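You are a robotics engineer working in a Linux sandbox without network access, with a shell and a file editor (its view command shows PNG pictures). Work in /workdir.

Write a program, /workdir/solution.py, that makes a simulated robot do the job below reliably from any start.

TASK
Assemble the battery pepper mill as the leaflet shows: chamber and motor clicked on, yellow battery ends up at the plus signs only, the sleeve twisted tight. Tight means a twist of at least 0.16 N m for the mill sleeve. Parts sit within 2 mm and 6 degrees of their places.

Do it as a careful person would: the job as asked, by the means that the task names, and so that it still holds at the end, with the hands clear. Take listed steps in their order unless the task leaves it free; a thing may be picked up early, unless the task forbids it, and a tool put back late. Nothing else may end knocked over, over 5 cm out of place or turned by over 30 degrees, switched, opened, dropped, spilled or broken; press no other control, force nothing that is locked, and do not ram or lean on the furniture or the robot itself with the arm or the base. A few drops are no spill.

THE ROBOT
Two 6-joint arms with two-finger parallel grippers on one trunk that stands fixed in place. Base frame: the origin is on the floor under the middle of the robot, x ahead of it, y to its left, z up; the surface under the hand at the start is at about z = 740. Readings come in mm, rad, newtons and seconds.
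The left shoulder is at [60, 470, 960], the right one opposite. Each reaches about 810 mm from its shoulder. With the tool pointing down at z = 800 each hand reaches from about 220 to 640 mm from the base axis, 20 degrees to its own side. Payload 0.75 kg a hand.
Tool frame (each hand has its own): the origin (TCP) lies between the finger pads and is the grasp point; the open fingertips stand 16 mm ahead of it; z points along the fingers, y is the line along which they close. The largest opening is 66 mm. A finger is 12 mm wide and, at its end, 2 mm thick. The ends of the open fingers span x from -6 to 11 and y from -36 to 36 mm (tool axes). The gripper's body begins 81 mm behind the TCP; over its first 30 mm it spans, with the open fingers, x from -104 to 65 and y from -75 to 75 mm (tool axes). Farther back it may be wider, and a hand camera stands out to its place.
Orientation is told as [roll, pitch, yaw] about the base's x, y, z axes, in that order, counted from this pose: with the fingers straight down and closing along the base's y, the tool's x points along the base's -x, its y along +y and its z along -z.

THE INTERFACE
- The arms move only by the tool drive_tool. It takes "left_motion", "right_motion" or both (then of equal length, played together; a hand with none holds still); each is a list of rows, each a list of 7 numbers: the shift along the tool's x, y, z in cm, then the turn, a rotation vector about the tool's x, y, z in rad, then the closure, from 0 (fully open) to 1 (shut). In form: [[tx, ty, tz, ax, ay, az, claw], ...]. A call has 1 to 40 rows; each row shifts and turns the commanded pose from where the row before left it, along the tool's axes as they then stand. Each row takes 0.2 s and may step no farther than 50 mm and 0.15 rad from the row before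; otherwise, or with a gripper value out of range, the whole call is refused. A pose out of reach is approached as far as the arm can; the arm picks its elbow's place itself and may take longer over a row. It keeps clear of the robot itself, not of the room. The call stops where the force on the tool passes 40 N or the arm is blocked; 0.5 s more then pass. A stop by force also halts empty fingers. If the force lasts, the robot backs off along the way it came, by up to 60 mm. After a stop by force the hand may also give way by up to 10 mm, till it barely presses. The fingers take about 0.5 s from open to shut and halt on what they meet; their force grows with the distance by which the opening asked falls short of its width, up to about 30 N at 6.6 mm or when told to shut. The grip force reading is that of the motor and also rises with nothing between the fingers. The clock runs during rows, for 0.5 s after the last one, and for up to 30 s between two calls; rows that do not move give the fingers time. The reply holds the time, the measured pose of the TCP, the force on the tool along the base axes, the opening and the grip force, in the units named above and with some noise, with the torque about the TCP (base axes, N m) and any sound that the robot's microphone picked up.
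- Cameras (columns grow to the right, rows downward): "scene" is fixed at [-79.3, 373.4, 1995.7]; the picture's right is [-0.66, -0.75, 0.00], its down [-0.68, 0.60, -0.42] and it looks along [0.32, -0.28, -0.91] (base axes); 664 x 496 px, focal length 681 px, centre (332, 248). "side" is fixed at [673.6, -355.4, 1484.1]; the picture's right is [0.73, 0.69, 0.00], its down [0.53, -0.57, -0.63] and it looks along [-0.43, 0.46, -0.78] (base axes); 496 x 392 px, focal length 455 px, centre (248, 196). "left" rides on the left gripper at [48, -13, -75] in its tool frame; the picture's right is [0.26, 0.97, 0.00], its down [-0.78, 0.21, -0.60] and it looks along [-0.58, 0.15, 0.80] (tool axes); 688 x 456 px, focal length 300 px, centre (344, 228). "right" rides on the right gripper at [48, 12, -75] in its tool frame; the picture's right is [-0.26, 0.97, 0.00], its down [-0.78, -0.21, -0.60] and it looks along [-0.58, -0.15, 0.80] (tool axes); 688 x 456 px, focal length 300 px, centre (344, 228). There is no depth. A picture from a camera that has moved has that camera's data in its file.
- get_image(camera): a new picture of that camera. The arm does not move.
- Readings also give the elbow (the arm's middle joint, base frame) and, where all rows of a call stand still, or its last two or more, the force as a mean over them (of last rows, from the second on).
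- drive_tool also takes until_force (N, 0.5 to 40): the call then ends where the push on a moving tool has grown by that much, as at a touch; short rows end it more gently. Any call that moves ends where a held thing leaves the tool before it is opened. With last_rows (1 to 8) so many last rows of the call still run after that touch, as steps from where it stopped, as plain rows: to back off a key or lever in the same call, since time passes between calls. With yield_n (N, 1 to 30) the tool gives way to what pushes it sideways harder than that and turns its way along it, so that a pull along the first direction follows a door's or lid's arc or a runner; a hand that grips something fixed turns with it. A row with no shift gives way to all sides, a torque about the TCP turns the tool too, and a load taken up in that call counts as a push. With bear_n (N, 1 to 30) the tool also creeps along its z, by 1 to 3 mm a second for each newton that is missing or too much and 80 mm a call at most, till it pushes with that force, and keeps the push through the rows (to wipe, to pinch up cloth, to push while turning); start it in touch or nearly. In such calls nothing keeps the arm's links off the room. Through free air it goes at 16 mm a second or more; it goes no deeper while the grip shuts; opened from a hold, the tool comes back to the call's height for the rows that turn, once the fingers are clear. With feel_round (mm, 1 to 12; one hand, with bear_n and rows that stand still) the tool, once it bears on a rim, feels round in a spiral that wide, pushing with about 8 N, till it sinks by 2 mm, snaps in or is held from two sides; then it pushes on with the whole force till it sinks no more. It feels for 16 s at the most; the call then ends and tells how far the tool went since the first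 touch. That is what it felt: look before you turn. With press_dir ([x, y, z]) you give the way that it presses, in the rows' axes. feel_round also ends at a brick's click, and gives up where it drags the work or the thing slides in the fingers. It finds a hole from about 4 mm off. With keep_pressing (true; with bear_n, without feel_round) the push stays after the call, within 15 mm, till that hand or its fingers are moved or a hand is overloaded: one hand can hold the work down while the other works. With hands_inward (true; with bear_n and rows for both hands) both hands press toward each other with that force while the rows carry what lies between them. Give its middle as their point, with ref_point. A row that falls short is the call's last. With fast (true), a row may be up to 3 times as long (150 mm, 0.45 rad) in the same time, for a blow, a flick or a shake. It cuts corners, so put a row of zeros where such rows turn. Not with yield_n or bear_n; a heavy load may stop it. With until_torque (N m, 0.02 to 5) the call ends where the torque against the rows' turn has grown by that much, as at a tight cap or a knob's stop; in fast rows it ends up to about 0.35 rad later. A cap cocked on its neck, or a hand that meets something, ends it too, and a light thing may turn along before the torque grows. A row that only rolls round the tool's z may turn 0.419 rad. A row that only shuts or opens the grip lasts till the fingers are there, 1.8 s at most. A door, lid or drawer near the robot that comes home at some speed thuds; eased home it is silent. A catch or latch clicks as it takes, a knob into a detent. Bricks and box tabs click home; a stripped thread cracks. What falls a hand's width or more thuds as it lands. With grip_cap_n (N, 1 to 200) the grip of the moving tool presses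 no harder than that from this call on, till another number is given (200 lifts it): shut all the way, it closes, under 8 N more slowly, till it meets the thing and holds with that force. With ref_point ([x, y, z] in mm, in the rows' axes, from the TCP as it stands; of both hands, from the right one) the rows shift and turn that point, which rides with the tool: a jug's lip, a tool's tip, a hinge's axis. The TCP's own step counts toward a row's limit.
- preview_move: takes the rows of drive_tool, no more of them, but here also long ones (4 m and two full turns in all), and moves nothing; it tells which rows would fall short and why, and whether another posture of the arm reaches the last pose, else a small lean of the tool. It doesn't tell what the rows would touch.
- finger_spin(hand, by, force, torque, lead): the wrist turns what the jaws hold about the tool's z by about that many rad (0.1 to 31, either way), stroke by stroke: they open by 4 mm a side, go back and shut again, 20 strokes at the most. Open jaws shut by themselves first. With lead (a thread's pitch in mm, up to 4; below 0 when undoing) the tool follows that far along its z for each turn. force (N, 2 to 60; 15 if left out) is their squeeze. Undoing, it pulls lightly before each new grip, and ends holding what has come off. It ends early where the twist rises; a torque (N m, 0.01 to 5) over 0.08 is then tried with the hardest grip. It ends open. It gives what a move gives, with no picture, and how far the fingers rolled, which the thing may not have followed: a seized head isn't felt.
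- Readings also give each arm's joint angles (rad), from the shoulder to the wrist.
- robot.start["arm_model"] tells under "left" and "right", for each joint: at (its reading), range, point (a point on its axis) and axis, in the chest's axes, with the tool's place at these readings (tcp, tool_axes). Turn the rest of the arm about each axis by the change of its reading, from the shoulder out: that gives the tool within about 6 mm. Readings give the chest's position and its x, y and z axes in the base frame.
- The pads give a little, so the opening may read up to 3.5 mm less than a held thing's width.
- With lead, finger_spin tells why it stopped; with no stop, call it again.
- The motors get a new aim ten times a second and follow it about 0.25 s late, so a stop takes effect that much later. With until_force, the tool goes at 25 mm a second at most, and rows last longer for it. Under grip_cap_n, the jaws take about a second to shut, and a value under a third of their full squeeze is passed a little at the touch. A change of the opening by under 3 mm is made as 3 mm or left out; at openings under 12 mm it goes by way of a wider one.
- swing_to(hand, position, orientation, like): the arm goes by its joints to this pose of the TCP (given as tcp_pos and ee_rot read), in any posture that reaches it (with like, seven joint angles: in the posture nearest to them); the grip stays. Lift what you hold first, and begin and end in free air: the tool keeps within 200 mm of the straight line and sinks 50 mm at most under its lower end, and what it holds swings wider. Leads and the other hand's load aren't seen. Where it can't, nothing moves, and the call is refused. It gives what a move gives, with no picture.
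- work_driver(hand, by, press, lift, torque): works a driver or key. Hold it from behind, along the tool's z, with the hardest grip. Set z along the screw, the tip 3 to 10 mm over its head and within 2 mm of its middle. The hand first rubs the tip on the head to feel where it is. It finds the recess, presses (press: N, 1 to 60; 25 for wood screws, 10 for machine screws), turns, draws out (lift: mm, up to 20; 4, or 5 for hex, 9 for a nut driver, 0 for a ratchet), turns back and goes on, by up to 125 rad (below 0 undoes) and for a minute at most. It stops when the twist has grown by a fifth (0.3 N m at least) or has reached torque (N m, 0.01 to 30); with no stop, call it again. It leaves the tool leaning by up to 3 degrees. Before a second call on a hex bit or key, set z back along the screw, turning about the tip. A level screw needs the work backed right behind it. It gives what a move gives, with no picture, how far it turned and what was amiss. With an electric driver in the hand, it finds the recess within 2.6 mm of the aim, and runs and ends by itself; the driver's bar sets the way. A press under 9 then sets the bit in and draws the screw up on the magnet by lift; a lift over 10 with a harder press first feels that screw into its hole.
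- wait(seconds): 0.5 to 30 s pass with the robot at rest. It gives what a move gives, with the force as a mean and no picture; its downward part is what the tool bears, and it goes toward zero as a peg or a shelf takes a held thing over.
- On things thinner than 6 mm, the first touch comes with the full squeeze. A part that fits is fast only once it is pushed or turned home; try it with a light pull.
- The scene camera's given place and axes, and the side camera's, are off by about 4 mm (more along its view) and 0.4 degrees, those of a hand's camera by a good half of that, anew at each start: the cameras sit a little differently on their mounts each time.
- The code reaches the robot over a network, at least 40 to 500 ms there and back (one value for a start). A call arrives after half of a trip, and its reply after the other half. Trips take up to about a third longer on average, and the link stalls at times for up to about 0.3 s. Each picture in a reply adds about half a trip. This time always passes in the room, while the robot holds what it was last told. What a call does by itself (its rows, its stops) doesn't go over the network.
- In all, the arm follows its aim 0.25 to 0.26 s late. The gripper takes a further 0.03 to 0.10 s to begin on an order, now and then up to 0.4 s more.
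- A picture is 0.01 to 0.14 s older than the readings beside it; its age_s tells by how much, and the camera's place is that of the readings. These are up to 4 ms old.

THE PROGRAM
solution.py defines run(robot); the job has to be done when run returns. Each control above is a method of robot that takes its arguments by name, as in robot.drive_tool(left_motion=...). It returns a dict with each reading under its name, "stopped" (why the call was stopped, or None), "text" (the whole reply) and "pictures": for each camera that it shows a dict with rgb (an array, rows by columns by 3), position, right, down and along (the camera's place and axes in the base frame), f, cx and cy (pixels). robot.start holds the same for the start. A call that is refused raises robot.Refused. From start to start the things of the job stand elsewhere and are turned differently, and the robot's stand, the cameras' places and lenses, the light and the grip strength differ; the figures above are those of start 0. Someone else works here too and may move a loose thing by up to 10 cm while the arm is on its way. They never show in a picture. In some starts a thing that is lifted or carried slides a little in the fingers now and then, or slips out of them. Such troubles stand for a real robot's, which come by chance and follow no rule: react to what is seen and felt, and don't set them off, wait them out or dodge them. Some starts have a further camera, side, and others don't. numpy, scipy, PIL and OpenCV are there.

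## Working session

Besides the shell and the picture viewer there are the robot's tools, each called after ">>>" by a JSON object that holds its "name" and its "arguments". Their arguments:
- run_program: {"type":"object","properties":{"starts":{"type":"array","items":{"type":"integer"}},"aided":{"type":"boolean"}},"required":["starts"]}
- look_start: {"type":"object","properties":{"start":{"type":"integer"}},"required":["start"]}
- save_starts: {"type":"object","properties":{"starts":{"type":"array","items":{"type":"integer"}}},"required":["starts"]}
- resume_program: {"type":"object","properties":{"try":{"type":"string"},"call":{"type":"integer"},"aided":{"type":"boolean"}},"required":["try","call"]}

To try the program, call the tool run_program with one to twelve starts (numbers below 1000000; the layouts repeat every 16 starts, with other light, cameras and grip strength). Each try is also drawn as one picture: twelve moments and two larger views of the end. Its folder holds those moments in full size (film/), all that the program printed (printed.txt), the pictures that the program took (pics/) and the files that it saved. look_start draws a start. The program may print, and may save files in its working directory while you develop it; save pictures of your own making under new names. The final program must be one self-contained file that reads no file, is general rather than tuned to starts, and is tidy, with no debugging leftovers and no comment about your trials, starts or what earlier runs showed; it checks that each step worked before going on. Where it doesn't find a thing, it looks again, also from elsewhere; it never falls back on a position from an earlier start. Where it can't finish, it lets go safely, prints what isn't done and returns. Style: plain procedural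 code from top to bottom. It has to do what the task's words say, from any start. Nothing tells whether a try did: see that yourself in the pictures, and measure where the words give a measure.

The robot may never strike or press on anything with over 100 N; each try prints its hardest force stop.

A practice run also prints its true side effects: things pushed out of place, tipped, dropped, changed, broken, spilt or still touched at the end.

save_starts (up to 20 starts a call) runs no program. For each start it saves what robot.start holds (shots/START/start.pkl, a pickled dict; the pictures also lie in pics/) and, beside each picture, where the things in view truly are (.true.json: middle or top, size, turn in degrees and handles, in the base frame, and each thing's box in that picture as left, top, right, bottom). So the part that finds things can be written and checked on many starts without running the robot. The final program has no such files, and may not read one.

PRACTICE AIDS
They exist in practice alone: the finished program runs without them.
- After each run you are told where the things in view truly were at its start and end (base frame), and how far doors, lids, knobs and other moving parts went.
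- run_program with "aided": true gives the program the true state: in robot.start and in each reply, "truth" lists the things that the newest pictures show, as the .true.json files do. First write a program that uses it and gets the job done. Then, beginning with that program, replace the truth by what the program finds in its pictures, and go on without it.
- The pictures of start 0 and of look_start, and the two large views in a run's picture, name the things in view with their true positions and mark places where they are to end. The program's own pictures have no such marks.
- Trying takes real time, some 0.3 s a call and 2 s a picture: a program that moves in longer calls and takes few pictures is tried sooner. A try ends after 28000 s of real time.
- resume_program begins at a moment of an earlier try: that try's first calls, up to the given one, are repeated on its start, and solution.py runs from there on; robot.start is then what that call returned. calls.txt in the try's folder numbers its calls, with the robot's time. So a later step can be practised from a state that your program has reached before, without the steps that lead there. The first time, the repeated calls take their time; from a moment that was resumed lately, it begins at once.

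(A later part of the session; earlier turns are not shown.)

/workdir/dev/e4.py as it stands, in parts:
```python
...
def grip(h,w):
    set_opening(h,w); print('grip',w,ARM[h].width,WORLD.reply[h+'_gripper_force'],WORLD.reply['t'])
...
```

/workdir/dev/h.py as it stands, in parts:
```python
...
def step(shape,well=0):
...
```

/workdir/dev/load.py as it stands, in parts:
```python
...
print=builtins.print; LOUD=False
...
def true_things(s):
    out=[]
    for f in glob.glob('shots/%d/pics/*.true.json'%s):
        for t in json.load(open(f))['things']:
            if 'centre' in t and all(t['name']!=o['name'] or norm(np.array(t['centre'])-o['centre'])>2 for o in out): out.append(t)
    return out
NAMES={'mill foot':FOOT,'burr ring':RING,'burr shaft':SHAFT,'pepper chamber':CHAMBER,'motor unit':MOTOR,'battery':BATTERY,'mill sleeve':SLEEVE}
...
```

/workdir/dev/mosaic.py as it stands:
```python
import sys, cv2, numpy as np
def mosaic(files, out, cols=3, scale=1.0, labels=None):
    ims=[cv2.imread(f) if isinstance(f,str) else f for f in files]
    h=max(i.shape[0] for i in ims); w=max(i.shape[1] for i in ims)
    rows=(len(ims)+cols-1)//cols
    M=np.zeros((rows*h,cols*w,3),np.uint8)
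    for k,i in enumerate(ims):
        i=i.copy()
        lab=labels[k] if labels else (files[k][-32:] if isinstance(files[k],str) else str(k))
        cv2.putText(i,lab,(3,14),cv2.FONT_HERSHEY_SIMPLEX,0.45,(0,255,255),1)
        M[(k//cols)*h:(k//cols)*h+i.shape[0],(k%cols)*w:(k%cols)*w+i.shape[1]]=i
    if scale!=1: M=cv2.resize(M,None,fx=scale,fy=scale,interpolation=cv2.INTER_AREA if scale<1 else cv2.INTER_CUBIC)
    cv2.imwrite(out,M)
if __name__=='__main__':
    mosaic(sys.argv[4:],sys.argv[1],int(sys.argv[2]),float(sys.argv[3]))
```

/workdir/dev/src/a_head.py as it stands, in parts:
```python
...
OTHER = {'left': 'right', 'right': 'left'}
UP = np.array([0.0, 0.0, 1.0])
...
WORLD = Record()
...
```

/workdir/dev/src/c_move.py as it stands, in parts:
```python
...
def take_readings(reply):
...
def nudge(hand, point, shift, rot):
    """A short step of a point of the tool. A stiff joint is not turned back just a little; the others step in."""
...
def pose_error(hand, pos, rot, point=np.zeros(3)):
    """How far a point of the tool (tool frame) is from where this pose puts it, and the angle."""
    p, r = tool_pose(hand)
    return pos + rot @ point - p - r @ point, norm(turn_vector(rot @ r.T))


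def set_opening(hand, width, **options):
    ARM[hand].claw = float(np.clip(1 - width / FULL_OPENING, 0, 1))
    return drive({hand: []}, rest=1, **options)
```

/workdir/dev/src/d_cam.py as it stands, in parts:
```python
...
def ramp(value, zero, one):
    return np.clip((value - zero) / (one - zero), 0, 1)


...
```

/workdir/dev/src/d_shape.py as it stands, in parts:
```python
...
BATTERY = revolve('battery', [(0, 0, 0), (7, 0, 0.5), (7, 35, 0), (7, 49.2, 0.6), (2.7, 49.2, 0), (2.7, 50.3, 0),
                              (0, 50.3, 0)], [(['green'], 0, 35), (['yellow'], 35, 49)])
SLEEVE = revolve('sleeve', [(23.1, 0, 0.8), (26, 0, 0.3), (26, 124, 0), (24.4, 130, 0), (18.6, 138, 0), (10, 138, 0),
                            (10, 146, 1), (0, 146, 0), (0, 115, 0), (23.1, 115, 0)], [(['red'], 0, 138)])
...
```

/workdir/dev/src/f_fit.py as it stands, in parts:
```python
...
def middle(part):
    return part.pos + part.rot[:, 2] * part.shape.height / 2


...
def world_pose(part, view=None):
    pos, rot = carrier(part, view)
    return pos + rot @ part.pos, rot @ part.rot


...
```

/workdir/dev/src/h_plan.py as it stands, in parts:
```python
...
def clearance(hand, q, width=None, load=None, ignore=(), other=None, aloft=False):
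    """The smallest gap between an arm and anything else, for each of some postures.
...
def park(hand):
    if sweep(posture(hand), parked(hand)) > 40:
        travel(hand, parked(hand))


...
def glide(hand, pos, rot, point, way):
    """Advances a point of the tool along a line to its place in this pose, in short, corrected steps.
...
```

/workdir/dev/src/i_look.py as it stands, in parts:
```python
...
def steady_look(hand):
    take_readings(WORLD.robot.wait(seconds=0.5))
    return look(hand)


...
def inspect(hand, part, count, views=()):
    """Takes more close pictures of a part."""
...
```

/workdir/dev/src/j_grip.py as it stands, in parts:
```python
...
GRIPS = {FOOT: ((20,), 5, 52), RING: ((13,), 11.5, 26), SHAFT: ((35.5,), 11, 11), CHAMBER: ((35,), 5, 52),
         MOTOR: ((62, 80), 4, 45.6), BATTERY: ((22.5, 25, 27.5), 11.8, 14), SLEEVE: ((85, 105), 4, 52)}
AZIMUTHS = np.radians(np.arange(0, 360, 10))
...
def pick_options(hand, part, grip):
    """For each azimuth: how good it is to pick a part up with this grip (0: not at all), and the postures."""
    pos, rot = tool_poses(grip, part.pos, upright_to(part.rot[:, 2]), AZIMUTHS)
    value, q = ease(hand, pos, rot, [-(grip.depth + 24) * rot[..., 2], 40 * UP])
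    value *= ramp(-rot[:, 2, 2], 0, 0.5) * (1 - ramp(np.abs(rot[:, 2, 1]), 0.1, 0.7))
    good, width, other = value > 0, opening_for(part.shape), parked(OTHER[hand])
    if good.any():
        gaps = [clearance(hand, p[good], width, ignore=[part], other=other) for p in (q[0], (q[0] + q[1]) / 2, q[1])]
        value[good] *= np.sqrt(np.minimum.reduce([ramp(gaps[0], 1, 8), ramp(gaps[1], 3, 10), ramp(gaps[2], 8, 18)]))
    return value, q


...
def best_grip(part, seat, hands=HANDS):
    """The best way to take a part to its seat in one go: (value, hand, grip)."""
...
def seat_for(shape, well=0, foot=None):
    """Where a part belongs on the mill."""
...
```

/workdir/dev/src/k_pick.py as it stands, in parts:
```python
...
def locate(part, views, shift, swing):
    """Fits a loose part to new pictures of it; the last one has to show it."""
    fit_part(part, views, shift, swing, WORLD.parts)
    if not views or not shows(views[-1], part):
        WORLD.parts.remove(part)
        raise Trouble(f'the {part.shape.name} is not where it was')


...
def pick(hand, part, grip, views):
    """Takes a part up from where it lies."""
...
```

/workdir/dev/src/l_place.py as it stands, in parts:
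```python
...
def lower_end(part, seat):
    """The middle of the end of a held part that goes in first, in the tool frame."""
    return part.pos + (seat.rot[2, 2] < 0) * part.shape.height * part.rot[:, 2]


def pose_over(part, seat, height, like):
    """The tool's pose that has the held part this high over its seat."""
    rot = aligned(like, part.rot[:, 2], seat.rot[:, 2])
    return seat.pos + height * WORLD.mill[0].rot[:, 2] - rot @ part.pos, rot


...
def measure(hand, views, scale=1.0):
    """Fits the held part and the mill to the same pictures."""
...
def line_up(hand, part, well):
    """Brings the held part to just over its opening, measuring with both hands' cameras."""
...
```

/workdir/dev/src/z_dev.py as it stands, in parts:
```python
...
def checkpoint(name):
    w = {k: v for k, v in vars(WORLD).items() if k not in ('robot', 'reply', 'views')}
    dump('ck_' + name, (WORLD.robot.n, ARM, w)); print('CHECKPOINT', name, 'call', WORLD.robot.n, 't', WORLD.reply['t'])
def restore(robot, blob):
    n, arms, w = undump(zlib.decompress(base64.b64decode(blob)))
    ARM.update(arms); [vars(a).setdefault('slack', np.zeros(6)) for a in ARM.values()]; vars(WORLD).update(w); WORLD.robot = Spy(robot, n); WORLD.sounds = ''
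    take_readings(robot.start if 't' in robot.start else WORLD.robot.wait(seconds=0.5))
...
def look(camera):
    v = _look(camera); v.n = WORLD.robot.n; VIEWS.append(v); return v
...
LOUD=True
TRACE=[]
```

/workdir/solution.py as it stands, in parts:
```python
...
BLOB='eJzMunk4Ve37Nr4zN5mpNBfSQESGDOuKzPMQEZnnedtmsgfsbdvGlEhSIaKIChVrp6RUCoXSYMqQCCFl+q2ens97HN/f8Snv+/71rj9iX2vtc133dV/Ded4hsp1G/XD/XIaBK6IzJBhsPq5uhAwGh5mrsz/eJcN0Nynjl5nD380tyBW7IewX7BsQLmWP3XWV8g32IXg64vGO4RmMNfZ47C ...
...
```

```bash
cd /workdir; cat dev/src/k_pick.py dev/src/l_place.py dev/src/z_dev.py dev/h.py dev/e7.py dev/e3.py dev/build.py dev/load.py dev/g1.py dev/sf.py
```

```text
# ---------------------------------------------------------------- picking up

SURE = 0.3
IN_HAND = np.array([2.5, 0.5, 2.5, 0.025, 0.1, 0.025])


def others_than(*parts):
    return [part for part in WORLD.parts if part not in parts]


def shows(view, part):
    """Whether a picture shows a part where it is taken to be."""
    copy = Record(**vars(part))
    return fit_part(copy, [view], 1.5, 0.02, others_than(part)) > SURE


def locate(part, views, shift, swing):
    """Fits a loose part to new pictures of it; the last one has to show it."""
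    fit_part(part, views, shift, swing, WORLD.parts)
    if not views or not shows(views[-1], part):
        WORLD.parts.remove(part)
        raise Trouble(f'the {part.shape.name} is not where it was')


def aligned(like, axis, target):
    """The tool axes nearest to some that lay a direction of the tool frame along a target direction."""
    return turn_onto(like @ axis, target) @ like


def close_on(hand, shape):
    set_opening(hand, 0.0)
    take_readings(WORLD.robot.wait(seconds=0.5))
    print('DEV closed', shape.name, ARM[hand].width, WORLD.reply[hand + '_gripper_force'])  # DEV
    return -4.5 < ARM[hand].width - GRIPS[shape][2] < 2.5


def take_over(hand, part):
    """Notes that a part now moves with a hand, centred between its fingers."""
    (origin, frame), (pos, rot) = tool_pose(hand), world_pose(part)
    pos, rot = (pos - origin) @ frame, frame.T @ rot
    along = (np.array([0, 0, GRIPS[part.shape][1]]) - pos) @ rot[:, 2]
    pinch, level = (pos + along * rot[:, 2]) * [1, 0, 1], unit(rot[:, 2] * [1, 0, 1])
    part.pos, part.rot = pinch - along * level, aligned(rot, UP, level)
    part.hand, ARM[hand].held = hand, part


def check_hold(hand):
    """Looks how the part lies in the hand."""
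    part, view = ARM[hand].held, steady_look(hand)
    for scale in (1, 2.5):
        copy = Record(**vars(part))
        fit_groups([([copy], IN_HAND * [scale, 1, scale, 1, scale, 1])], [view], others_than(part), starts=60)
        if copy.score > SURE and ARM[hand].width > GRIPS[part.shape][2] - 5:
            part.pos, part.rot = copy.pos, copy.rot
            return view
    raise Trouble(f'the {part.shape.name} is not held as it should be')


def pick(hand, part, grip, views):
    """Takes a part up from where it lies."""
    value, q = pick_options(hand, part, grip)
    best = (value - sweep(q[1], posture(hand)) / 20000)
    best = np.nanargmax(np.where(value > 0, best, -9))
    set_opening(hand, opening_for(part.shape))
    travel(hand, q[1, best])
    locate(part, views + [steady_look(hand)], 1.5, 0.03)
    rot = aligned(forward(hand, q[0, best])[1], grip.rot[:, 2], part.rot[:, 2])
    short = glide(hand, part.pos - rot @ grip.pos, rot, np.zeros(3), rot[:, 2])
    if short > 2.5 or not close_on(hand, part.shape):
        set_opening(hand, opening_for(part.shape))
        shift_hand(hand, -(grip.depth + 24) * rot[:, 2])
        raise Trouble(f'the fingers did not get hold of the {part.shape.name}')
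    take_over(hand, part)
    shift_hand(hand, 45 * UP)
    check_hold(hand)


# ---------------------------------------------------------------- putting on

ON_TABLE = np.array([2.0, 2.0, 1.0, 0.01, 0.01, 0.001])


def lower_end(part, seat):
    """The middle of the end of a held part that goes in first, in the tool frame."""
    return part.pos + (seat.rot[2, 2] < 0) * part.shape.height * part.rot[:, 2]


def pose_over(part, seat, height, like):
    """The tool's pose that has the held part this high over its seat."""
    rot = aligned(like, part.rot[:, 2], seat.rot[:, 2])
    return seat.pos + height * WORLD.mill[0].rot[:, 2] - rot @ part.pos, rot


def junction(part, seat):
    """Points round the opening that a part goes into, and round the part's end as it hovers there."""
    base = seat.pos - (seat.rot[2, 2] < 0) * part.shape.height * UP
    radius = max(part.shape.radius, 13) + 1.5
    return np.concatenate([base + ring_points(radius, height, AZIMUTHS[::3])
                           for height in (seat.clear + 1, seat.clear + 14)])


def measure(hand, views, scale=1.0):
    """Fits the held part and the mill to the same pictures."""
    part = ARM[hand].held
    mill_spread = ON_TABLE * scale
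    if part.shape is BATTERY:
        mill_spread[5] = 0.04 * scale
    doubt = fit_groups([([part], IN_HAND * scale), (WORLD.mill, mill_spread)], views, WORLD.parts)
    return doubt


def line_up(hand, part, well):
    """Brings the held part to just over its opening, measuring with both hands' cameras."""
    seat, helper = seat_for(part.shape, well), OTHER[hand]
    part.depth = FINGERTIP - (part.pos + part.shape.skin @ part.rot.T)[:, 2].min()
    value, q = place_options(hand, part, part, seat)
    if value.max() <= 0:
        raise Trouble(f'the {part.shape.name} cannot be brought to the mill as it is held')
    best = np.nanargmax(np.where(value > 0, value - sweep(q[1], posture(hand)) / 20000, -9))
    like = forward(hand, q[0, best])[1]
    travel(hand, q[1, best])
    own = check_hold(hand)
    side = look_at(helper, junction(part, seat), [own], [part], 120.0, q[:, best], steepest=0.7)
    measure(hand, [view for view in (side, steady_look(hand)) if view], 1.5)
    for height in (8, 6, 4):
        seat = seat_for(part.shape, well)
        glide(hand, *pose_over(part, seat, seat.clear + height, like), lower_end(part, seat), -UP)
        before = world_pose(part)[0] - seat.pos
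        measure(hand, [steady_look(helper), look(hand)], 0.5)
        if norm(world_pose(part)[0] - seat_for(part.shape, well).pos - before) < 1.0:
            break
    return like


def press(hand, point, most):
    """Presses straight down with a point of the tool, harder and harder, until it clicks; then eases off."""
    arm, (pos, rot) = ARM[hand], tool_pose(hand)
    jac = jacobian(hand, posture(hand), pos + rot @ point)
    yielding, load, clicked = -jac[2] / STIFFNESS, 0, False
    for change in [4] * int(most / 4):
        miss = pose_error(hand, pos, rot, point)[0]
        back = np.linalg.solve(jac, np.r_[miss[:2], np.zeros(4)])
        stopped = drive({hand: [arm.command + change * yielding + back]}, rest=2)
        load += change
        print('DEV press', load, (-pose_error(hand, pos, rot, point)[0]).round(1), np.degrees(turn_vector(tool_pose(hand)[1] @ rot.T)).round(1), arm.force, arm.moment)  # DEV
        clicked = 'snap' in WORLD.sounds
        if stopped:
            return clicked
        if clicked:
            break
    drive({hand: [arm.command - load * yielding]}, rest=2)
    print('DEV eased', (-pose_error(hand, pos, rot, point)[0]).round(1), arm.force)  # DEV
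    return clicked


def let_go(hand):
    """Opens the fingers and draws them away from the part."""
    part, arm = ARM[hand].held, ARM[hand]
    depth = FINGERTIP - (part.pos + part.shape.skin @ part.rot.T)[:, 2].min()
    set_opening(hand, opening_for(part.shape))
    (part.pos, part.rot), part.hand, arm.held = world_pose(part), None, None
    take_readings(WORLD.robot.wait(seconds=0.5))
    shift_hand(hand, -(depth + 24) * tool_pose(hand)[1][:, 2])


def put_on(hand, part, well):
    like = line_up(hand, part, well)
    seat = seat_for(part.shape, well)
    tip = lower_end(part, seat)
    WORLD.sounds = ''
    clicks = part.shape in (CHAMBER, MOTOR)
    short = glide(hand, *pose_over(part, seat, seat.release - 2.0 * clicks, like), tip, -UP)
    print('DEV short', short, ARM[hand].force)  # DEV
    if clicks and short < 6:
        print('DEV click', press(hand, tip, 36))  # DEV
    let_go(hand)


# ---------------------------------------------------------------- dev helpers
import pickle, time, base64, zlib
np.set_printoptions(precision=2, suppress=True, linewidth=200)
import builtins, traceback
def print(*a, **k):
    with open('log.txt', 'a') as f: builtins.print(*a, file=f)
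class Spy:
    def __init__(self, robot, n=0):
        self.robot = robot; self.start = robot.start; self.Refused = robot.Refused; self.n = n; self.truth = robot.start.get('truth')
    def __getattr__(self, name):
        def call(**kw):
            r = getattr(self.robot, name)(**kw); self.n += 1
            if name == 'get_image' and r.get('truth'): self.truth = r['truth']
            if name != 'get_image':
                std = ('stops so far', 't:', 'left_', 'right_', 'chest', 'left joints', 'right joints', 'truth')
                extra = [l for l in r['text'].split('\n') if not l.startswith(std)]
                if extra: print('   #%d %s %s: %s' % (self.n, name, {k: v for k, v in kw.items() if 'motion' not in k}, ' | '.join(extra)[:600]))
            return r
        return call
VIEWS = []
def slim(v):
    return Record(**{k: x for k, x in vars(v).items() if k in ('camera','rgb','f','centre','pos','rot','given_pos','given_rot','reads','widths','hands','tag','n')}, layers={})
def checkpoint(name):
    w = {k: v for k, v in vars(WORLD).items() if k not in ('robot', 'reply', 'views')}
    dump('ck_' + name, (WORLD.robot.n, ARM, w)); print('CHECKPOINT', name, 'call', WORLD.robot.n, 't', WORLD.reply['t'])
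def restore(robot, blob):
    n, arms, w = undump(zlib.decompress(base64.b64decode(blob)))
    ARM.update(arms); [vars(a).setdefault('slack', np.zeros(6)) for a in ARM.values()]; vars(WORLD).update(w); WORLD.robot = Spy(robot, n); WORLD.sounds = ''
    take_readings(robot.start if 't' in robot.start else WORLD.robot.wait(seconds=0.5))
_look = look
def look(camera):
    v = _look(camera); v.n = WORLD.robot.n; VIEWS.append(v); return v
def dump_views(name='views'):
    dump(name, (ARM, [slim(v) for v in VIEWS]))

class Pk(pickle.Pickler):
    def persistent_id(self,o):
        if o is Record: return 'Record'
        if isinstance(o,Record) and hasattr(o,'field'): return 'S'+o.name
class Unpk(pickle.Unpickler):
    def persistent_load(self,k):
        return Record if k=='Record' else {s.name:s for s in (FOOT,RING,SHAFT,CHAMBER,MOTOR,BATTERY,SLEEVE)}[k[1:]]
    def find_class(self,m,n):
        return Record if n=='SimpleNamespace' else super().find_class(m,n)
def dump(name,obj):
    with open(name+'.pkl','wb') as f: Pk(f).dump(obj)
def undump(f):
    import io
    return Unpk(open(f,'rb') if isinstance(f,str) else io.BytesIO(f)).load()
LOUD=True
TRACE=[]
def T(az,dip,roll): return tool_axes(*np.radians([az,dip,roll]))
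def snap(c,tag):
    v=look(c); v.tag=tag; print('pic',len(VIEWS)-1,c,tag,v.n); return v
def state(tag=''):
    print('STATE',tag,'t',WORLD.reply['t'],[(p.shape.name,middle(p).round(1).tolist()) for p in WORLD.mill])
def guarded(f):
    def g(robot):
        try: f(robot)
        except Exception: print(traceback.format_exc())
        dump_views()
    return g
_fit_groups=fit_groups
FITS=[]
def fit_groups(groups,views,*a,**k):
    r=_fit_groups(groups,views,*a,**k)
    if LOUD: FITS.append(([Record(**vars(p)) for g,_ in groups for p in g],[VIEWS.index(v) for v in views if v in VIEWS]))
    return r
_dump_views=dump_views
def dump_views():
    _dump_views(); dump('fits',FITS)
def step(shape,well=0):
    seat=seat_for(shape,well)
    part=[p for p in WORLD.parts if p.shape is shape and p not in WORLD.mill][0]
    v,hand,grip=best_grip(part,seat); print('STEP',shape.name,hand,v,np.degrees(grip.lean),WORLD.reply['t'])
    park(OTHER[hand])
    views=inspect(hand,part,2); locate(part,views,2.0,0.1)
    pick(hand,part,grip,views)
    put_on(hand,part,well)
    seat=seat_for(shape,well); part.pos,part.rot=seat.pos,aligned(part.rot,UP,seat.rot[:,2])
    vs=[steady_look(OTHER[hand]),look(hand)]
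    fit_groups([([part],np.array([1,1,4+4*(shape is BATTERY),.03,.03,.01])),(WORLD.mill,ON_TABLE)],vs,WORLD.parts)
    seat=seat_for(shape,well); print('off seat',part.pos-seat.pos,np.degrees(angle_between(part.rot[:,2],seat.rot[:,2])))
    part.pos,part.rot=seat.pos,aligned(part.rot,UP,seat.rot[:,2]); WORLD.mill.append(part)
    take_readings(WORLD.robot.wait(seconds=0.5)); checkpoint(shape.name[-4:]+str(well)); state()
@guarded
def run(robot):
    global LOUD; LOUD=2
    restore(robot,BLOB)
    step(BATTERY,0)
def run(robot):
    start_arms(Spy(robot))
    follow('right',[mirrored_posture('right',PARKING)])
    views=[]
    for hand in HANDS:
        for pose in SURVEY:
            q=mirrored_posture(hand,pose); follow(hand,[q],rest=1); views.append(look(hand))
        follow(hand,[mirrored_posture(hand,PARKING)])
    t=time.time(); print(calibrate(views),time.time()-t)
    for h in HANDS: print(h,np.degrees(ARM[h].offset),ARM[h].mount[:3],np.degrees(ARM[h].mount[3:]),ARM[h].white)
    dump_views()
    take_readings(WORLD.robot.wait(seconds=0.5)); checkpoint('cal')
import sys,glob,base64,zlib,os
# usage: build.py experiment.py [checkpoint.pkl]   |   build.py final
src=''.join(open(f).read() for f in sorted(glob.glob('dev/src/[a-y]_*.py')))
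if sys.argv[1]=='final':
    src=''.join(l for l in src.splitlines(True) if not l.rstrip().endswith('# DEV'))
else:
    src+=open('dev/src/z_dev.py').read()
    if len(sys.argv)>2: src+='BLOB=%r\n'%base64.b64encode(zlib.compress(open(sys.argv[2],'rb').read())).decode()
    src+=open('dev/h.py').read()+open(sys.argv[1]).read()
compile(src,'solution.py','exec')
open('solution.py','w').write(src.rstrip()+'\n')
import glob,sys,json
sys.path.insert(0,'dev')
for _f in sorted(glob.glob('dev/src/[a-z]_*.py')): exec(compile(open(_f).read(),_f,'exec'))
from mosaic import mosaic
print=builtins.print; LOUD=False
def load_views(f):
    a,V=undump(f); ARM.update(a); [set_calibration(h,np.r_[x.offset,np.zeros(18),x.mount]) for h,x in a.items() if not hasattr(x,'base')]; V=[v for v in V if v.camera in HANDS]
    for v in V:
        v.layers={}
        if not hasattr(v,'hands'): v.hands={v.camera:(v.tool_pos,v.tool_rot,v.width)}; v.reads={v.camera:v.read}; v.widths={v.camera:v.width}
    return V
def overlay(v,parts,focus=None,n=420,zoom=1.5,g=0.75,size=None):
    focus=focus or parts[0]; p,R=world_pose(focus,v); c,d=project(v,p+R[:,2]*focus.shape.height/2)
    r=(size or zoom*np.hypot(focus.shape.radius,focus.shape.height/2))/max(d,50)*v.f
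    M=np.array([[2*r/n,0,c[0]-r],[0,2*r/n,c[1]-r]])
    im=cv2.warpAffine(v.rgb[...,::-1],M,(n,n),flags=cv2.INTER_CUBIC|cv2.WARP_INVERSE_MAP)
    im=np.clip((im/255.)**g*270,0,255).astype(np.uint8)
    for part in parts:
        p,R=world_pose(part,v); P,W,N=model_edges(part.shape,(v.pos-p)@R,max(d,50)/v.f*r/20)[:3]; P=P@R.T+p; Q=P+0.6*N@R.T
        k=~behind_grippers(v,Q)
        for o in parts: k&=~behind_part(o,v,Q)
        for x in (project(v,P[k])[0]-c+r)*n/(2*r):
            if np.abs(x).max()<3000: cv2.circle(im,(int(x[0]*8),int(x[1]*8)),8,(255,255,0) if part is focus else (255,0,255),-1,cv2.LINE_AA,3)
    return im
RUNS={int(f.split('start')[-1])%16:f for f in glob.glob('runs/006_start*')+glob.glob('runs/009_start*')}
def load_survey(s):
    V=load_views(RUNS[s]+'/views.pkl')
    n,a,w=undump('dev/cal/%d.pkl'%s); ARM.update(a); vars(WORLD).update(w); [place_view(v) for v in V]
    for v in V: v.hands={v.camera:v.hands[v.camera]}
    return V
def truth(s):
    out={}
    for f in glob.glob('shots/%d/pics/*.true.json'%s):
        d=json.load(open(f)); d=d if isinstance(d,list) else d.get('things',d)
        for t in d:
            k=[k for k in ('foot','ring','shaft','chamber','motor','sleeve','leaflet') if t['name'].endswith(k) or t['name']==k+' unit'] or (['battery'] if t['name']=='battery' else [])
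            m=t.get('centre')
            if k and all(norm(np.array(m)-x)>2 for x in out.get(k[0],[])): out.setdefault(k[0],[]).append(np.array(m,float))
    return out
SHAPES={s.name:s for s in (FOOT,RING,SHAFT,CHAMBER,MOTOR,BATTERY,SLEEVE)}

def true_things(s):
    out=[]
    for f in glob.glob('shots/%d/pics/*.true.json'%s):
        for t in json.load(open(f))['things']:
            if 'centre' in t and all(t['name']!=o['name'] or norm(np.array(t['centre'])-o['centre'])>2 for o in out): out.append(t)
    return out
NAMES={'mill foot':FOOT,'burr ring':RING,'burr shaft':SHAFT,'pepper chamber':CHAMBER,'motor unit':MOTOR,'battery':BATTERY,'mill sleeve':SLEEVE}
def true_parts(s):
    out=[]
    for t in true_things(s):
        if t['name'] in NAMES:
            sh=NAMES[t['name']]; ax=heading(np.radians(t['yaw']+90),np.radians(90-t['tilt']))
            out.append(new_part(sh,np.array(t['centre'])-ax*sh.height/2,upright_to(ax))); out[-1].true=np.array(t['centre']); out[-1].t=t
    return out
exec(open('dev/load.py').read())
def setup(s):
    n,a,w=undump('dev/cal/%d.pkl'%s); ARM.update(a); vars(WORLD).update(w)
    parts,WORLD.floor,WORLD.stands=undump('dev/cal/f%d.pkl'%s)
    for i,p in enumerate(parts):
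        if p.shape is RING and p.rot[2,2]<0: parts[i]=flipped(p)
    WORLD.parts=parts; WORLD.posts=[h for p in parts if p.shape is BATTERY for h in cradle(p)]
    WORLD.mill=[p for p in parts if p.shape is FOOT]; WORLD.reply={'t':0}
    for h in HANDS: ARM[h].read=parked(h); ARM[h].width=66
if __name__=='__main__':
  for s in map(int,sys.argv[1:]):
    setup(s); t=time.time(); out='L%d foot %s'%(s,WORLD.mill[0].pos[:2].round()); well=0
    for k in [RING,SHAFT,CHAMBER,MOTOR]+[BATTERY]*4+[SLEEVE]:
        seat=seat_for(k,well if k is BATTERY else 0); well+=k is BATTERY
        P=[p for p in WORLD.parts if p.shape is k and p not in WORLD.mill][0]
        v,h,g=best_grip(P,seat)
        out+='|%s %.2f %s'%(k.name[-3:],v,'%s%d'%(h[0],round(np.degrees(g.lean))) if g else '--')
        P.pos,P.rot=seat.pos,seat.rot; WORLD.mill.append(P)
    print(out,'t%.0f'%(time.time()-t),flush=True)
# show fits: run index[:viewpos] ...
exec(open('dev/load.py').read())
run=glob.glob('runs/%s*'%sys.argv[1])[0]; V=load_views(run+'/views.pkl'); F=undump(run+'/fits.pkl'); ims=[]; labs=[]
if len(sys.argv)==2:
    for i,(P,vs) in enumerate(F): print(i,P[0].shape.name,len(P),round(float(P[0].score),2),vs,end=' | ')
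    sys.exit()
import os
for a in sys.argv[2:]:
    P,vs=F[int(a.split(':')[0])]
    for k in ([vs[int(a.split(':')[1])]] if ':' in a else vs):
        ims.append(overlay(V[k],P,n=int(os.environ.get('N',370)),zoom=float(os.environ.get('Z',1.6)))); labs.append('%s v%d %s'%(a,k,V[k].camera))
mosaic(ims,'dev/m1.png',min(len(ims),int(os.environ.get('C',3))),labels=labs)
```

View /workdir/start0/pics/000_scene.png

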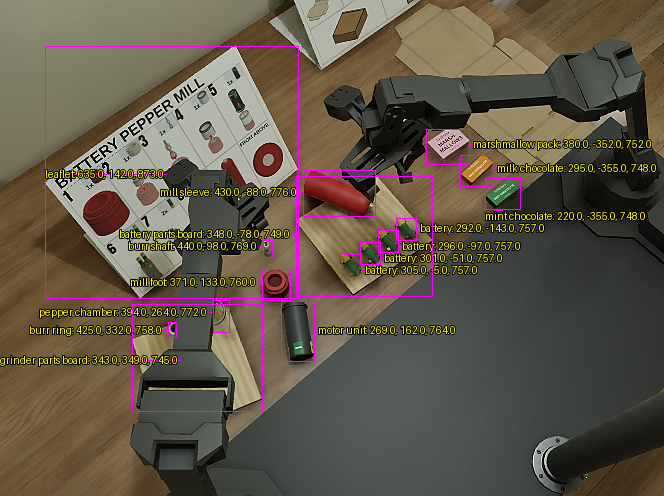

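```bash
cd /workdir; ls runs/016_start0 runs/016_start0/film; cat runs/016_start0/log.txt | cut -c1-260 | tail -40; cat > /tmp/lay.py <<'E'
exec(open('dev/load.py').read())
for s in range(16):
    o='L%d'%s
    for t in true_things(s):
        if t['name'] in NAMES: o+=' %s(%d,%d,%d|%d,%d)'%(t['name'][-4:],*t['centre'],t['yaw'],t['tilt'])
    print(o)
E
python3 /tmp/lay.py
```

```text
runs/016_start0:
calls.txt
ck_tery0.pkl
film
film.png
fits.pkl
log.txt
pics
printed.txt
solution.py
views.pkl

runs/016_start0/film:
00_251s.png
01_267s.png
02_296s.png
03_312s.png
04_329s.png
05_350s.png
06_389s.png
07_410s.png
08_432s.png
09_460s.png
10_510s.png
11_515s.png
STEP battery right 0.34073053329229247 90.0 433.4
DEV fit [('battery', 0.51, 211)] [[-0.3, -0.3, 0.3, 0.0, 0.4, -0.3]] [-0.4  0.2]
DEV fit [('battery', 0.51, 95)] [[-0.1, -0.1, -0.1, -0.0, -0.2, 0.2]] []
DEV fit [('battery', 0.52, 326)] [[0.3, 0.3, -0.1, -0.0, -0.0, 0.1]] [ 0.2  0.1 -0.8  0.3]
DEV fit [('battery', 0.57, 117)] [[0.2, 0.1, 0.1, -0.0, -0.1, -0.1]] []
DEV glide 41.4(4.2,0.0|0) 36.4(1.1,0.0|4) 27.5(0.9,0.0|4) 20.6(1.1,0.0|3) 14.9(1.0,0.0|4) 11.2(0.2,0.0|4) 8.7(0.3,0.0|4) 7.8(0.7,0.0|3) 5.7(0.7,0.0|4) 3.7(1.0,0.0|4) 1.1(1.4,0.0|4) 0.5(0.9,0.0|4) -0.4(0.8,0.0|4)
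DEV closed battery 12.6 30.6
DEV fit [('battery', 0.66, 115)] [[-0.2, 0.2, 0.2, 0.0, 0.1, -0.2]] []
DEV fit [('battery', 0.56, 115)] [[0.2, -0.0, -0.1, -0.0, 0.1, 0.1]] []
DEV fit [('battery', 0.54, 211), ('foot', 0.25, 29), ('burr ring', 0.0, 0), ('burr shaft', 0.0, 0), ('chamber', 0.52, 35), ('motor', 0.54, 341)] [[0.0, -0.0, -0.2, 0.0, -0.3, -0.2], [0.5, 0.4, -0.6, 0.5, -0.2, -0.1]] [-1. -1.]
DEV glide 24.9(1.7,0.0|2) 21.1(1.2,0.0|4) 16.4(0.5,0.0|4) 10.9(0.9,0.0|4) 8.2(1.0,0.0|4) 5.8(0.9,0.0|4) 3.9(0.8,0.0|4) 0.5(1.2,0.0|4) -1.3(1.0,0.0|4)
DEV fit [('battery', 0.56, 212), ('foot', 0.25, 35), ('burr ring', 0.0, 0), ('burr shaft', 0.0, 0), ('chamber', 0.55, 42), ('motor', 0.52, 327)] [[-0.0, 0.1, -0.1, 0.0, -0.2, -0.0], [0.1, 0.2, -0.1, 0.1, -0.1, 0.1]] [-1.1 -0.7]
DEV glide 21.8(1.2,0.0|4) 19.7(0.7,3.3|4) 15.2(0.7,0.0|3) 11.1(0.7,0.0|5) 9.5(1.2,0.0|3) 4.8(0.9,0.0|4) 4.0(0.6,0.0|5) 1.5(0.3,0.0|5) 1.7(0.6,1.7|2) 1.5(0.8,2.9|3) 0.0(0.9,0.0|5)
DEV short 0.049396062756866144 [-2.7 -8.2  4.9]
DEV fit [('battery', 0.43, 101), ('foot', 0.26, 113), ('burr ring', 0.19, 18), ('burr shaft', 0.0, 0), ('chamber', 0.65, 76), ('motor', 0.56, 429)] [[-0.0, 0.1, -5.7, 0.1, -0.3, -0.0], [0.2, 0.6, 0.1, 0.1, -0.2, 0.0]] [-0.7 -0.5]
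off seat [ 0.25 -0.21 -5.75] 0.11244864606978268
CHECKPOINT tery0 call 440 t 514.6
STATE  t 514.6 [('foot', [369.6, 134.1, 760.9]), ('burr ring', [369.6, 134.0, 773.4]), ('burr shaft', [369.5, 133.9, 794.4]), ('chamber', [369.5, 133.9, 797.1]), ('motor', [369.1, 133.4, 864.9]), ('battery', [356.2, 133.2, 912.5])]
L0 foot(371,133,760|-82,0) ring(425,332,758|138,0) haft(440,98,769|-61,0) tery(305,-5,757|-95,90) tery(301,-51,757|-95,90) tery(296,-97,757|-95,90) tery(292,-143,757|-95,90) mber(394,264,772|-75,0) unit(269,162,764|60,92) eeve(430,-88,776|-155,90)
L1 foot(472,134,760|-114,0) ring(582,99,748|125,0) haft(590,236,769|79,0) tery(406,25,757|-95,90) tery(402,-21,757|-95,90) tery(398,-67,757|-95,90) tery(393,-113,757|-95,90) mber(525,427,772|1,0) unit(507,246,764|-103,92) eeve(491,-4,776|-36,90)
L2 foot(396,43,760|-83,0) ring(448,393,748|-153,0) haft(358,170,779|-133,0) tery(358,-65,757|-97,90) tery(353,-110,757|-97,90) tery(347,-156,757|-97,90) tery(341,-202,757|-97,90) mber(462,206,772|-66,0) unit(349,230,774|132,92) eeve(469,-198,776|78,90)
L3 foot(474,198,760|-92,0) ring(584,92,748|116,0) haft(315,268,769|-178,0) tery(405,13,757|-90,90) tery(405,-33,757|-90,90) tery(405,-79,757|-90,90) tery(405,-125,757|-90,90) mber(514,304,772|67,0) unit(602,432,764|-92,92) eeve(567,-41,773|-83,98)
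L4 foot(507,113,760|-80,0) ring(548,344,758|60,0) haft(604,186,769|-69,0) tery(455,-37,757|-90,90) tery(455,-83,757|-90,90) tery(455,-129,757|-90,90) tery(455,-175,757|-90,90) mber(493,397,772|-56,0) unit(358,396,770|158,98) eeve(597,-70,776|-152,90)
L5 foot(497,46,760|-96,0) ring(499,119,748|58,0) haft(543,137,769|-171,0) tery(405,-84,757|-97,90) tery(399,-129,757|-97,90) tery(394,-175,757|-97,90) tery(388,-220,757|-97,90) mber(562,257,769|-143,19) unit(367,404,764|105,92) eeve(528,-158,776|-142,90)
L6 foot(370,78,760|-77,0) ring(453,443,753|-145,32) haft(495,181,769|114,0) tery(305,-37,757|-90,90) tery(305,-83,757|-90,90) tery(305,-129,757|-90,90) tery(305,-175,757|-90,90) mber(421,324,772|-120,0) unit(371,208,770|-100,98) eeve(453,-123,776|177,90)
L7 foot(427,-9,760|-122,0) ring(302,98,753|-60,29) haft(488,-36,769|-67,0) tery(356,-174,757|-96,90) tery(351,-219,757|-96,90) tery(346,-265,757|-96,90) tery(341,-311,757|-96,90) mber(524,139,769|-21,20) unit(344,286,764|118,92) eeve(497,-252,775|149,89)
L8 foot(409,75,760|-82,0) ring(403,252,758|-153,0) haft(262,200,769|-120,0) tery(356,-27,757|-95,90) tery(352,-73,757|-95,90) tery(347,-119,757|-95,90) tery(343,-165,757|-95,90) mber(522,234,767|14,13) unit(510,329,770|65,98) eeve(490,-125,776|140,90)
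L9 foot(503,20,760|-128,0) ring(331,75,748|-90,0) haft(400,-18,769|-47,0) tery(405,-137,757|-90,90) tery(405,-183,757|-90,90) tery(405,-229,757|-90,90) tery(405,-275,757|-90,90) mber(495,152,772|-2,0) unit(324,216,770|-166,98) eeve(583,-188,766|-4,90)
L10 foot(380,166,760|-89,0) ring(292,149,748|61,0) haft(294,228,769|-64,0) tery(350,34,757|-119,90) tery(328,-6,757|-119,90) tery(306,-47,757|-119,90) tery(284,-87,757|-119,90) mber(317,309,772|-118,0) unit(366,434,772|-40,90) eeve(395,-54,776|-165,90)
L11 foot(447,129,760|-76,0) ring(293,113,748|-90,0) haft(369,182,769|65,0) tery(359,-37,757|-94,90) tery(356,-83,757|-94,90) tery(353,-129,757|-94,90) tery(349,-175,757|-94,90) mber(449,303,772|0,0) unit(473,429,774|-162,93) eeve(502,-153,776|159,90)
L12 foot(407,29,760|-87,0) ring(383,400,748|-139,0) haft(271,333,747|76,93) tery(355,-87,757|-90,90) tery(355,-133,757|-90,90) tery(355,-179,757|-90,90) tery(355,-225,757|-90,90) mber(406,186,772|92,0) unit(481,8,764|151,92) eeve(513,-111,776|142,90)
L13 foot(482,79,760|-112,0) ring(418,371,753|-87,33) haft(330,218,769|104,0) tery(424,-78,757|-100,90) tery(415,-123,757|-100,90) tery(407,-168,757|-100,90) tery(399,-214,757|-100,90) mber(524,208,772|100,0) unit(319,127,764|138,92) eeve(528,-138,776|120,90)
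L14 foot(408,88,760|-70,0) ring(535,301,748|40,0) haft(498,71,769|-93,0) tery(373,-75,757|-99,90) tery(366,-120,757|-99,90) tery(358,-166,757|-99,90) tery(351,-211,757|-99,90) mber(463,305,772|47,0) unit(329,90,764|29,92) eeve(441,-208,776|-130,90)
L15 foot(491,138,760|-91,0) ring(350,362,753|-105,31) haft(323,93,769|-147,0) tery(428,47,757|-94,90) tery(425,1,757|-94,90) tery(422,-45,757|-94,90) tery(419,-90,757|-94,90) mber(540,271,772|24,0) unit(332,237,764|-115,92) eeve(523,-27,823|-94,0)
```

```bash
cd /workdir; python3 - <<'E'
import re
p='dev/src/k_pick.py'; s=open(p).read()
s=s.replace('''def close_on(hand, shape):
    set_opening(hand, 0.0)
    take_readings''','''def centre_on(hand, pos, rot):
    """Brings the middle between the fingers onto that of this pose, so that both touch at once."""
    for _ in range(4):
        aside = pose_error(hand, pos, rot)[0] @ rot[:, 1]
        TRACE.append('c%.1f' % aside)  # DEV
        if abs(aside) < 0.35 or nudge(hand, np.zeros(3), 0.7 * aside * rot[:, 1], rot):
            break
    print('DEV centre', *TRACE) if LOUD > 1 else 0; TRACE.clear()  # DEV


def close_on(hand, shape):
    set_opening(hand, 0.0, grip_cap_n=6)
    set_opening(hand, 0.0, grip_cap_n=200)
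    take_readings''')
s=s.replace('''    if short > 2.5 or not close_on''','''    centre_on(hand, part.pos - rot @ grip.pos, rot)
    if short > 2.5 or not close_on''')
open(p,'w').write(s)
E
cat > dev/e7.py <<'E'
@guarded
def run(robot):
    global LOUD; LOUD=2
    restore(robot,BLOB)
    WORLD.mill[-1].pos=seat_for(BATTERY,0).pos
    s=[p for p in WORLD.parts if p.shape is SLEEVE][0]; s.pos+=np.array([439,-107,775])-middle(s)
    step(BATTERY,1); step(BATTERY,2); step(BATTERY,3)
E
python3 dev/build.py dev/e7.py runs/016_start0/ck_tery0.pkl
```

```text
(no output)
```

>>> {"name": "resume_program", "arguments": {"try": "016_start0", "call": 440}}

```text
start 0: the program ran to its end; ended at 649 s after 108 calls; force stops 0; side effects: none; picture: runs/017_start0/film.png
truly, at the start (base frame, mm): mill foot middle [371.0, 133.0, 760.0], turned -82.0 degrees; burr ring middle [425.0, 332.0, 758.0], turned 138.0 degrees; burr shaft middle [440.0, 98.0, 769.0], turned -61.0 degrees; battery middle [305.0, -5.0, 757.0], turned -95.0 degrees; battery middle [301.0, -51.0, 757.0], turned -95.0 degrees; battery middle [296.0, -97.0, 757.0], turned -95.0 degrees; battery middle [292.0, -143.0, 757.0], turned -95.0 degrees; pepper chamber middle [394.0, 264.0, 772.0], turned -75.0 degrees; motor unit middle [269.0, 162.0, 764.0], turned 60.0 degrees; mill sleeve middle [430.0, -88.0, 776.0], turned -155.0 degrees; grinder parts board middle [343.0, 349.0, 745.0], turned -109.0 degrees; battery parts board middle [348.0, -78.0, 749.0], turned -95.0 degrees; leaflet middle [635.0, 142.0, 873.0], turned -87.0 degrees; milk chocolate middle [295.0, -355.0, 748.0], turned -87.0 degrees; mint chocolate middle [220.0, -355.0, 748.0], turned -93.0 degrees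; marshmallow pack middle [380.0, -352.0, 752.0], turned -94.0 degrees
truly, at the end (base frame, mm): mill foot middle [371.0, 132.0, 760.0], turned -80.0 degrees; battery middle [358.0, 132.0, 906.0], turned -30.0 degrees; battery middle [300.0, -53.0, 757.0], turned -95.0 degrees; battery middle [296.0, -99.0, 757.0], turned -95.0 degrees; battery middle [383.0, 132.0, 906.0], turned 9.0 degrees; pepper chamber middle [371.0, 132.0, 797.0], turned -83.0 degrees; motor unit middle [371.0, 132.0, 865.0], turned 135.0 degrees; mill sleeve middle [439.0, -108.0, 775.0], turned -64.0 degrees; battery parts board middle [348.0, -79.0, 749.0], turned -95.0 degrees; grinder parts board middle [343.0, 349.0, 745.0], turned -109.0 degrees; milk chocolate middle [295.0, -355.0, 748.0], turned -87.0 degrees; marshmallow pack middle [380.0, -352.0, 752.0], turned -94.0 degrees; mint chocolate middle [220.0, -355.0, 748.0], turned -93.0 degrees; cracker pack middle [480.0, -337.0, 751.0], turned -88.0 degrees; leaflet middle [635.0, 142.0, 873.0], turned -87.0 degrees; brown pizza box left front ear middle [259.0, -452.0, 741.0], turned to -0.0 degrees (shut 90.0, open 0.0)
truly, parts that move: brown pizza box left front ear turns from 90 (shut) to 0 (open) degrees: -0 at the start, -0 to -0 on the way, -0 at the end
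```

```bash
cd /workdir; cut -c1-250 runs/017_start0/log.txt
```

```text
STEP battery right 0.31863103639759566 90.0 514.6
DEV fit [('battery', 0.56, 211)] [[-0.1, -1.3, 0.3, -0.1, -1.0, 0.3]] [0.3 0.2]
DEV fit [('battery', 0.58, 112)] [[0.1, -0.1, 0.1, -0.0, -0.1, 0.3]] []
DEV fit [('battery', 0.58, 326)] [[0.1, 0.1, -0.0, -0.0, -0.2, -0.1]] [0.2 0.  0.2 0.1]
DEV fit [('battery', 0.52, 115)] [[0.1, -0.0, 0.1, -0.0, -0.2, -0.1]] []
DEV glide 43.5(2.6,0.0|4) 35.9(0.6,0.0|4) 28.1(0.2,0.0|5) 20.0(1.5,0.0|4) 14.3(1.2,0.0|4) 10.7(1.6,0.0|4) 8.5(0.2,0.0|3) 5.3(1.2,0.0|4) 4.4(0.6,0.0|4) 2.6(0.5,0.0|5) 0.8(0.5,0.0|5) 0.6(2.0,0.6|3) 0.3(1.9,0.0|3)
DEV centre c1.1 c-0.8 c-0.9 c0.1
DEV closed battery 12.6 29.6
DEV fit [('battery', 0.64, 109)] [[0.1, 0.1, 0.1, 0.0, 0.1, -0.0]] []
DEV fit [('battery', 0.59, 108)] [[-0.2, -0.1, 0.1, 0.0, -0.1, -0.1]] []
DEV fit [('battery', 0.58, 200), ('foot', 0.0, 0), ('burr ring', 0.0, 0), ('burr shaft', 0.0, 0), ('chamber', 0.44, 20), ('motor', 0.55, 358), ('battery', 0.59, 61)] [[-0.1, 0.0, 0.0, -0.0, -0.7, 0.1], [-0.8, 0.7, -0.1, 0.1, 0.2, 0.3]] [-1.  -0.6]
DEV glide 26.8(2.2,0.0|1) 20.7(1.8,0.0|4) 12.8(0.5,0.0|3) 10.1(0.9,0.0|4) 8.7(0.8,0.0|3) 5.4(0.6,0.0|3) 4.8(1.5,0.9|3) 4.8(1.7,2.4|3) 2.9(0.2,0.0|2) -0.1(0.2,0.0|4)
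DEV fit [('battery', 0.57, 198), ('foot', 0.05, 9), ('burr ring', 0.0, 0), ('burr shaft', 0.0, 0), ('chamber', 0.68, 44), ('motor', 0.52, 325), ('battery', 0.54, 47)] [[0.0, 0.0, -0.1, 0.0, -0.2, -0.2], [-0.0, -0.2, 0.1, -0.1, -0.0, 0.1]] [-1.  -0.4]
DEV glide 16.8(0.1,0.0|3) 12.7(0.5,0.0|5) 10.2(1.1,0.0|4) 5.9(0.5,0.0|5) 5.8(0.0,1.3|3) 4.1(0.3,0.0|4) 3.1(0.7,0.0|4) 2.4(0.8,0.0|4) 1.3(0.6,0.0|2) -1.3(0.8,0.0|4)
DEV short -1.2753058349728406 [-5.4 -8.4  4.4]
DEV fit [('battery', 0.5, 98), ('foot', 0.24, 130), ('burr ring', 0.21, 15), ('burr shaft', 0.0, 0), ('chamber', 0.7, 106), ('motor', 0.55, 461), ('battery', 0.52, 93)] [[-0.5, 0.2, 0.0, -0.3, -0.3, -0.0], [-0.4, 0.4, -0.0, 0.1, 0.1, 0.0]] [-0.3 -0.1
off seat [-0.19 -0.02  0.07] 0.6316410717454151
CHECKPOINT tery1 call 513 t 600.9
STATE  t 600.9 [('foot', [368.4, 135.0, 760.9]), ('burr ring', [368.4, 134.9, 773.4]), ('burr shaft', [368.4, 134.7, 794.4]), ('chamber', [368.4, 134.7, 797.1]), ('motor', [368.5, 134.0, 864.9]), ('battery', [355.8, 133.5, 906.6]), ('battery', [381.2
STEP battery right 0.18896858109415993 90.0 600.9
DEV fit [('battery', 0.51, 206)] [[-0.7, -1.4, 0.4, 0.1, 0.8, 0.0]] [-0.1  0.1]
DEV fit [('battery', 0.5, 95)] [[0.1, -0.4, -0.2, -0.0, -0.1, 0.3]] []
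DEV fit [('battery', 0.55, 306)] [[-0.1, -0.0, -0.0, -0.0, -0.1, 0.0]] [-0.3  0.1 -0.   0.1]
DEV fit [('battery', 0.6, 99)] [[-0.1, -0.0, 0.0, -0.0, -0.2, -0.0]] []
DEV glide 42.8(2.0,0.0|3) 36.1(1.4,0.0|3) 26.7(0.8,0.0|4) 18.8(1.3,0.0|4) 15.5(0.7,0.0|4) 11.6(0.2,0.0|3) 7.6(0.3,0.0|4) 6.4(0.4,0.0|3) 5.6(0.4,0.0|4) 4.6(0.4,0.0|5) 2.0(1.0,0.0|3) -1.1(2.0,0.0|3)
DEV centre c2.0 c1.4 c0.5 c0.0
DEV closed battery 24.9 29.2
Traceback (most recent call last):
  File "solution.py", line 1726, in g
    try: f(robot)
         ~^^^^^^^
  File "solution.py", line 1759, in run
    step(BATTERY,1); step(BATTERY,2); step(BATTERY,3)
                     ~~~~^^^^^^^^^^^
  File "solution.py", line 1745, in step
    pick(hand,part,grip,views)
    ~~~~^^^^^^^^^^^^^^^^^^^^^^
  File "solution.py", line 1560, in pick
    raise Trouble(f'the fingers did not get hold of the {part.shape.name}')
<run_path>.Trouble: the fingers did not get hold of the battery
```

```bash
cd /workdir; python3 dev/sf.py 017; ls runs/017_start0/film; N=480 Z=1.8 python3 dev/sf.py 017 10
```

```text
0 battery 1 0.56 [0, 1] | 1 battery 1 0.58 [1] | 2 battery 1 0.58 [0, 1, 2] | 3 battery 1 0.52 [2] | 4 battery 1 0.64 [3] | 5 battery 1 0.59 [4] | 6 battery 7 0.58 [5, 6] | 7 battery 7 0.57 [7, 8] | 8 battery 7 0.5 [9, 10] | 9 battery 1 0.51 [11, 12] | 10 battery 1 0.5 [12] | 11 battery 1 0.55 [11, 12, 13] | 12 battery 1 0.6 [13] | 00_432s.png
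01_460s.png
02_460s.png
03_484s.png
04_510s.png
05_539s.png
06_539s.png
07_568s.png
08_599s.png
09_631s.png
10_631s.png
11_649s.png
```

```bash
cd /workdir; N=480 Z=2.2 C=3 python3 dev/sf.py 017 11
```

```text
(no output)
```

View /workdir/dev/m1.png

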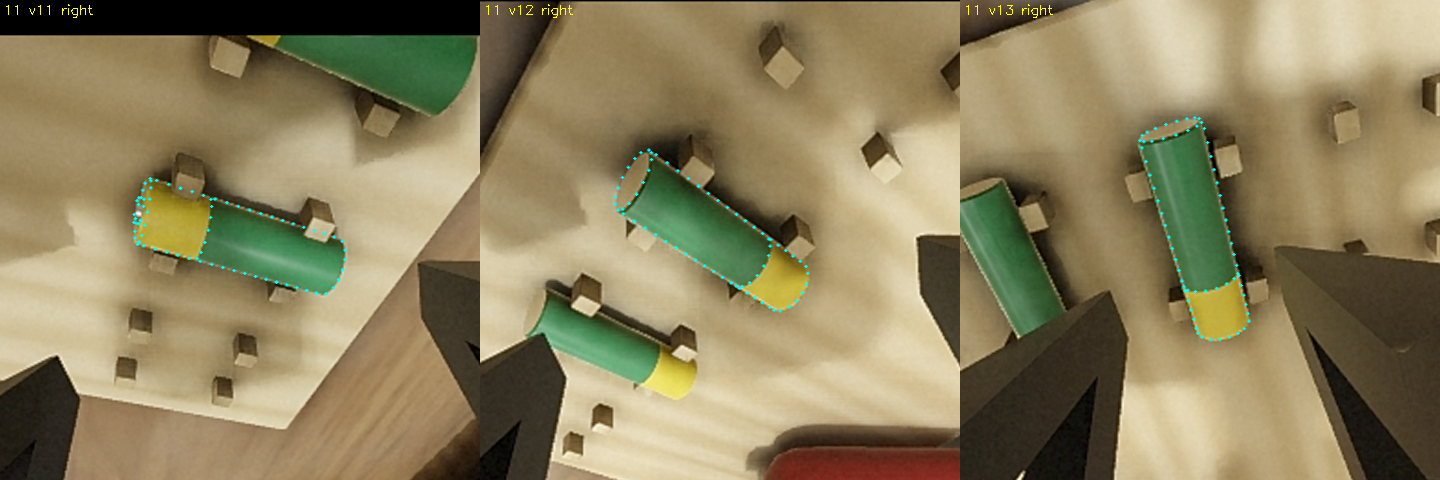

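```bash
cd /workdir; python3 - <<'E'
p='dev/src/j_grip.py'; s=open(p).read()
s=s.replace("BATTERY: ((22.5, 25, 27.5), 11.8, 14)","BATTERY: ((22.8, 27.5), 11.8, 14)")
s=s.replace('''        value[good] *= np.sqrt(np.minimum.reduce([ramp(gaps[0], 1, 8), ramp(gaps[1], 3, 10), ramp(gaps[2], 8, 18)]))''','''        gaps[0] = np.minimum(gaps[0], clearance(hand, q[0][good], GRIPS[part.shape][2], ignore=[part], other=other))
        value[good] *= np.sqrt(np.minimum.reduce([ramp(gaps[0], 1, 8), ramp(gaps[1], 3, 10), ramp(gaps[2], 8, 18)]))''')
open(p,'w').write(s)
p='dev/src/k_pick.py'; s=open(p).read()
s=s.replace('''        aside = pose_error(hand, pos, rot)[0] @ rot[:, 1]
        TRACE.append('c%.1f' % aside)  # DEV
        if abs(aside) < 0.35 or nudge(hand, np.zeros(3), 0.7 * aside * rot[:, 1], rot):''','''        aside = pose_error(hand, pos, rot)[0] @ rot * [1, 1, 0]
        TRACE.append('c%.1f,%.1f' % tuple(aside[:2]))  # DEV
        if np.all(np.abs(aside) < [1.2, 0.45, 1]) or nudge(hand, np.zeros(3), 0.7 * rot @ aside, rot):''')
open(p,'w').write(s)
E
cat > dev/e7.py <<'E'
@guarded
def run(robot):
    global LOUD; LOUD=2
    restore(robot,BLOB)
    step(BATTERY,2); step(BATTERY,3)
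    shape=SLEEVE; seat=seat_for(shape)
    part=[p for p in WORLD.parts if p.shape is shape][0]
    v,hand,grip=best_grip(part,seat); print('STEP',shape.name,hand,v,np.degrees(grip.lean),WORLD.reply['t'])
    park(OTHER[hand])
    views=inspect(hand,part,2); locate(part,views,3.0,0.1)
    pick(hand,part,grip,views)
    WORLD.like=line_up(hand,part,0); WORLD.hand=hand
    take_readings(WORLD.robot.wait(seconds=0.5)); checkpoint('over')
    short=glide(hand,*pose_over(part,seat_for(shape),0,WORLD.like),lower_end(part,seat),-UP); print('short',short)
    measure(hand,[steady_look(OTHER[hand]),look(hand)],1.0); print(world_pose(part)[0]-WORLD.mill[0].pos)
    take_readings(WORLD.robot.wait(seconds=0.5)); checkpoint('down')
E
python3 dev/build.py dev/e7.py runs/017_start0/ck_tery1.pkl
```

```text
(no output)
```

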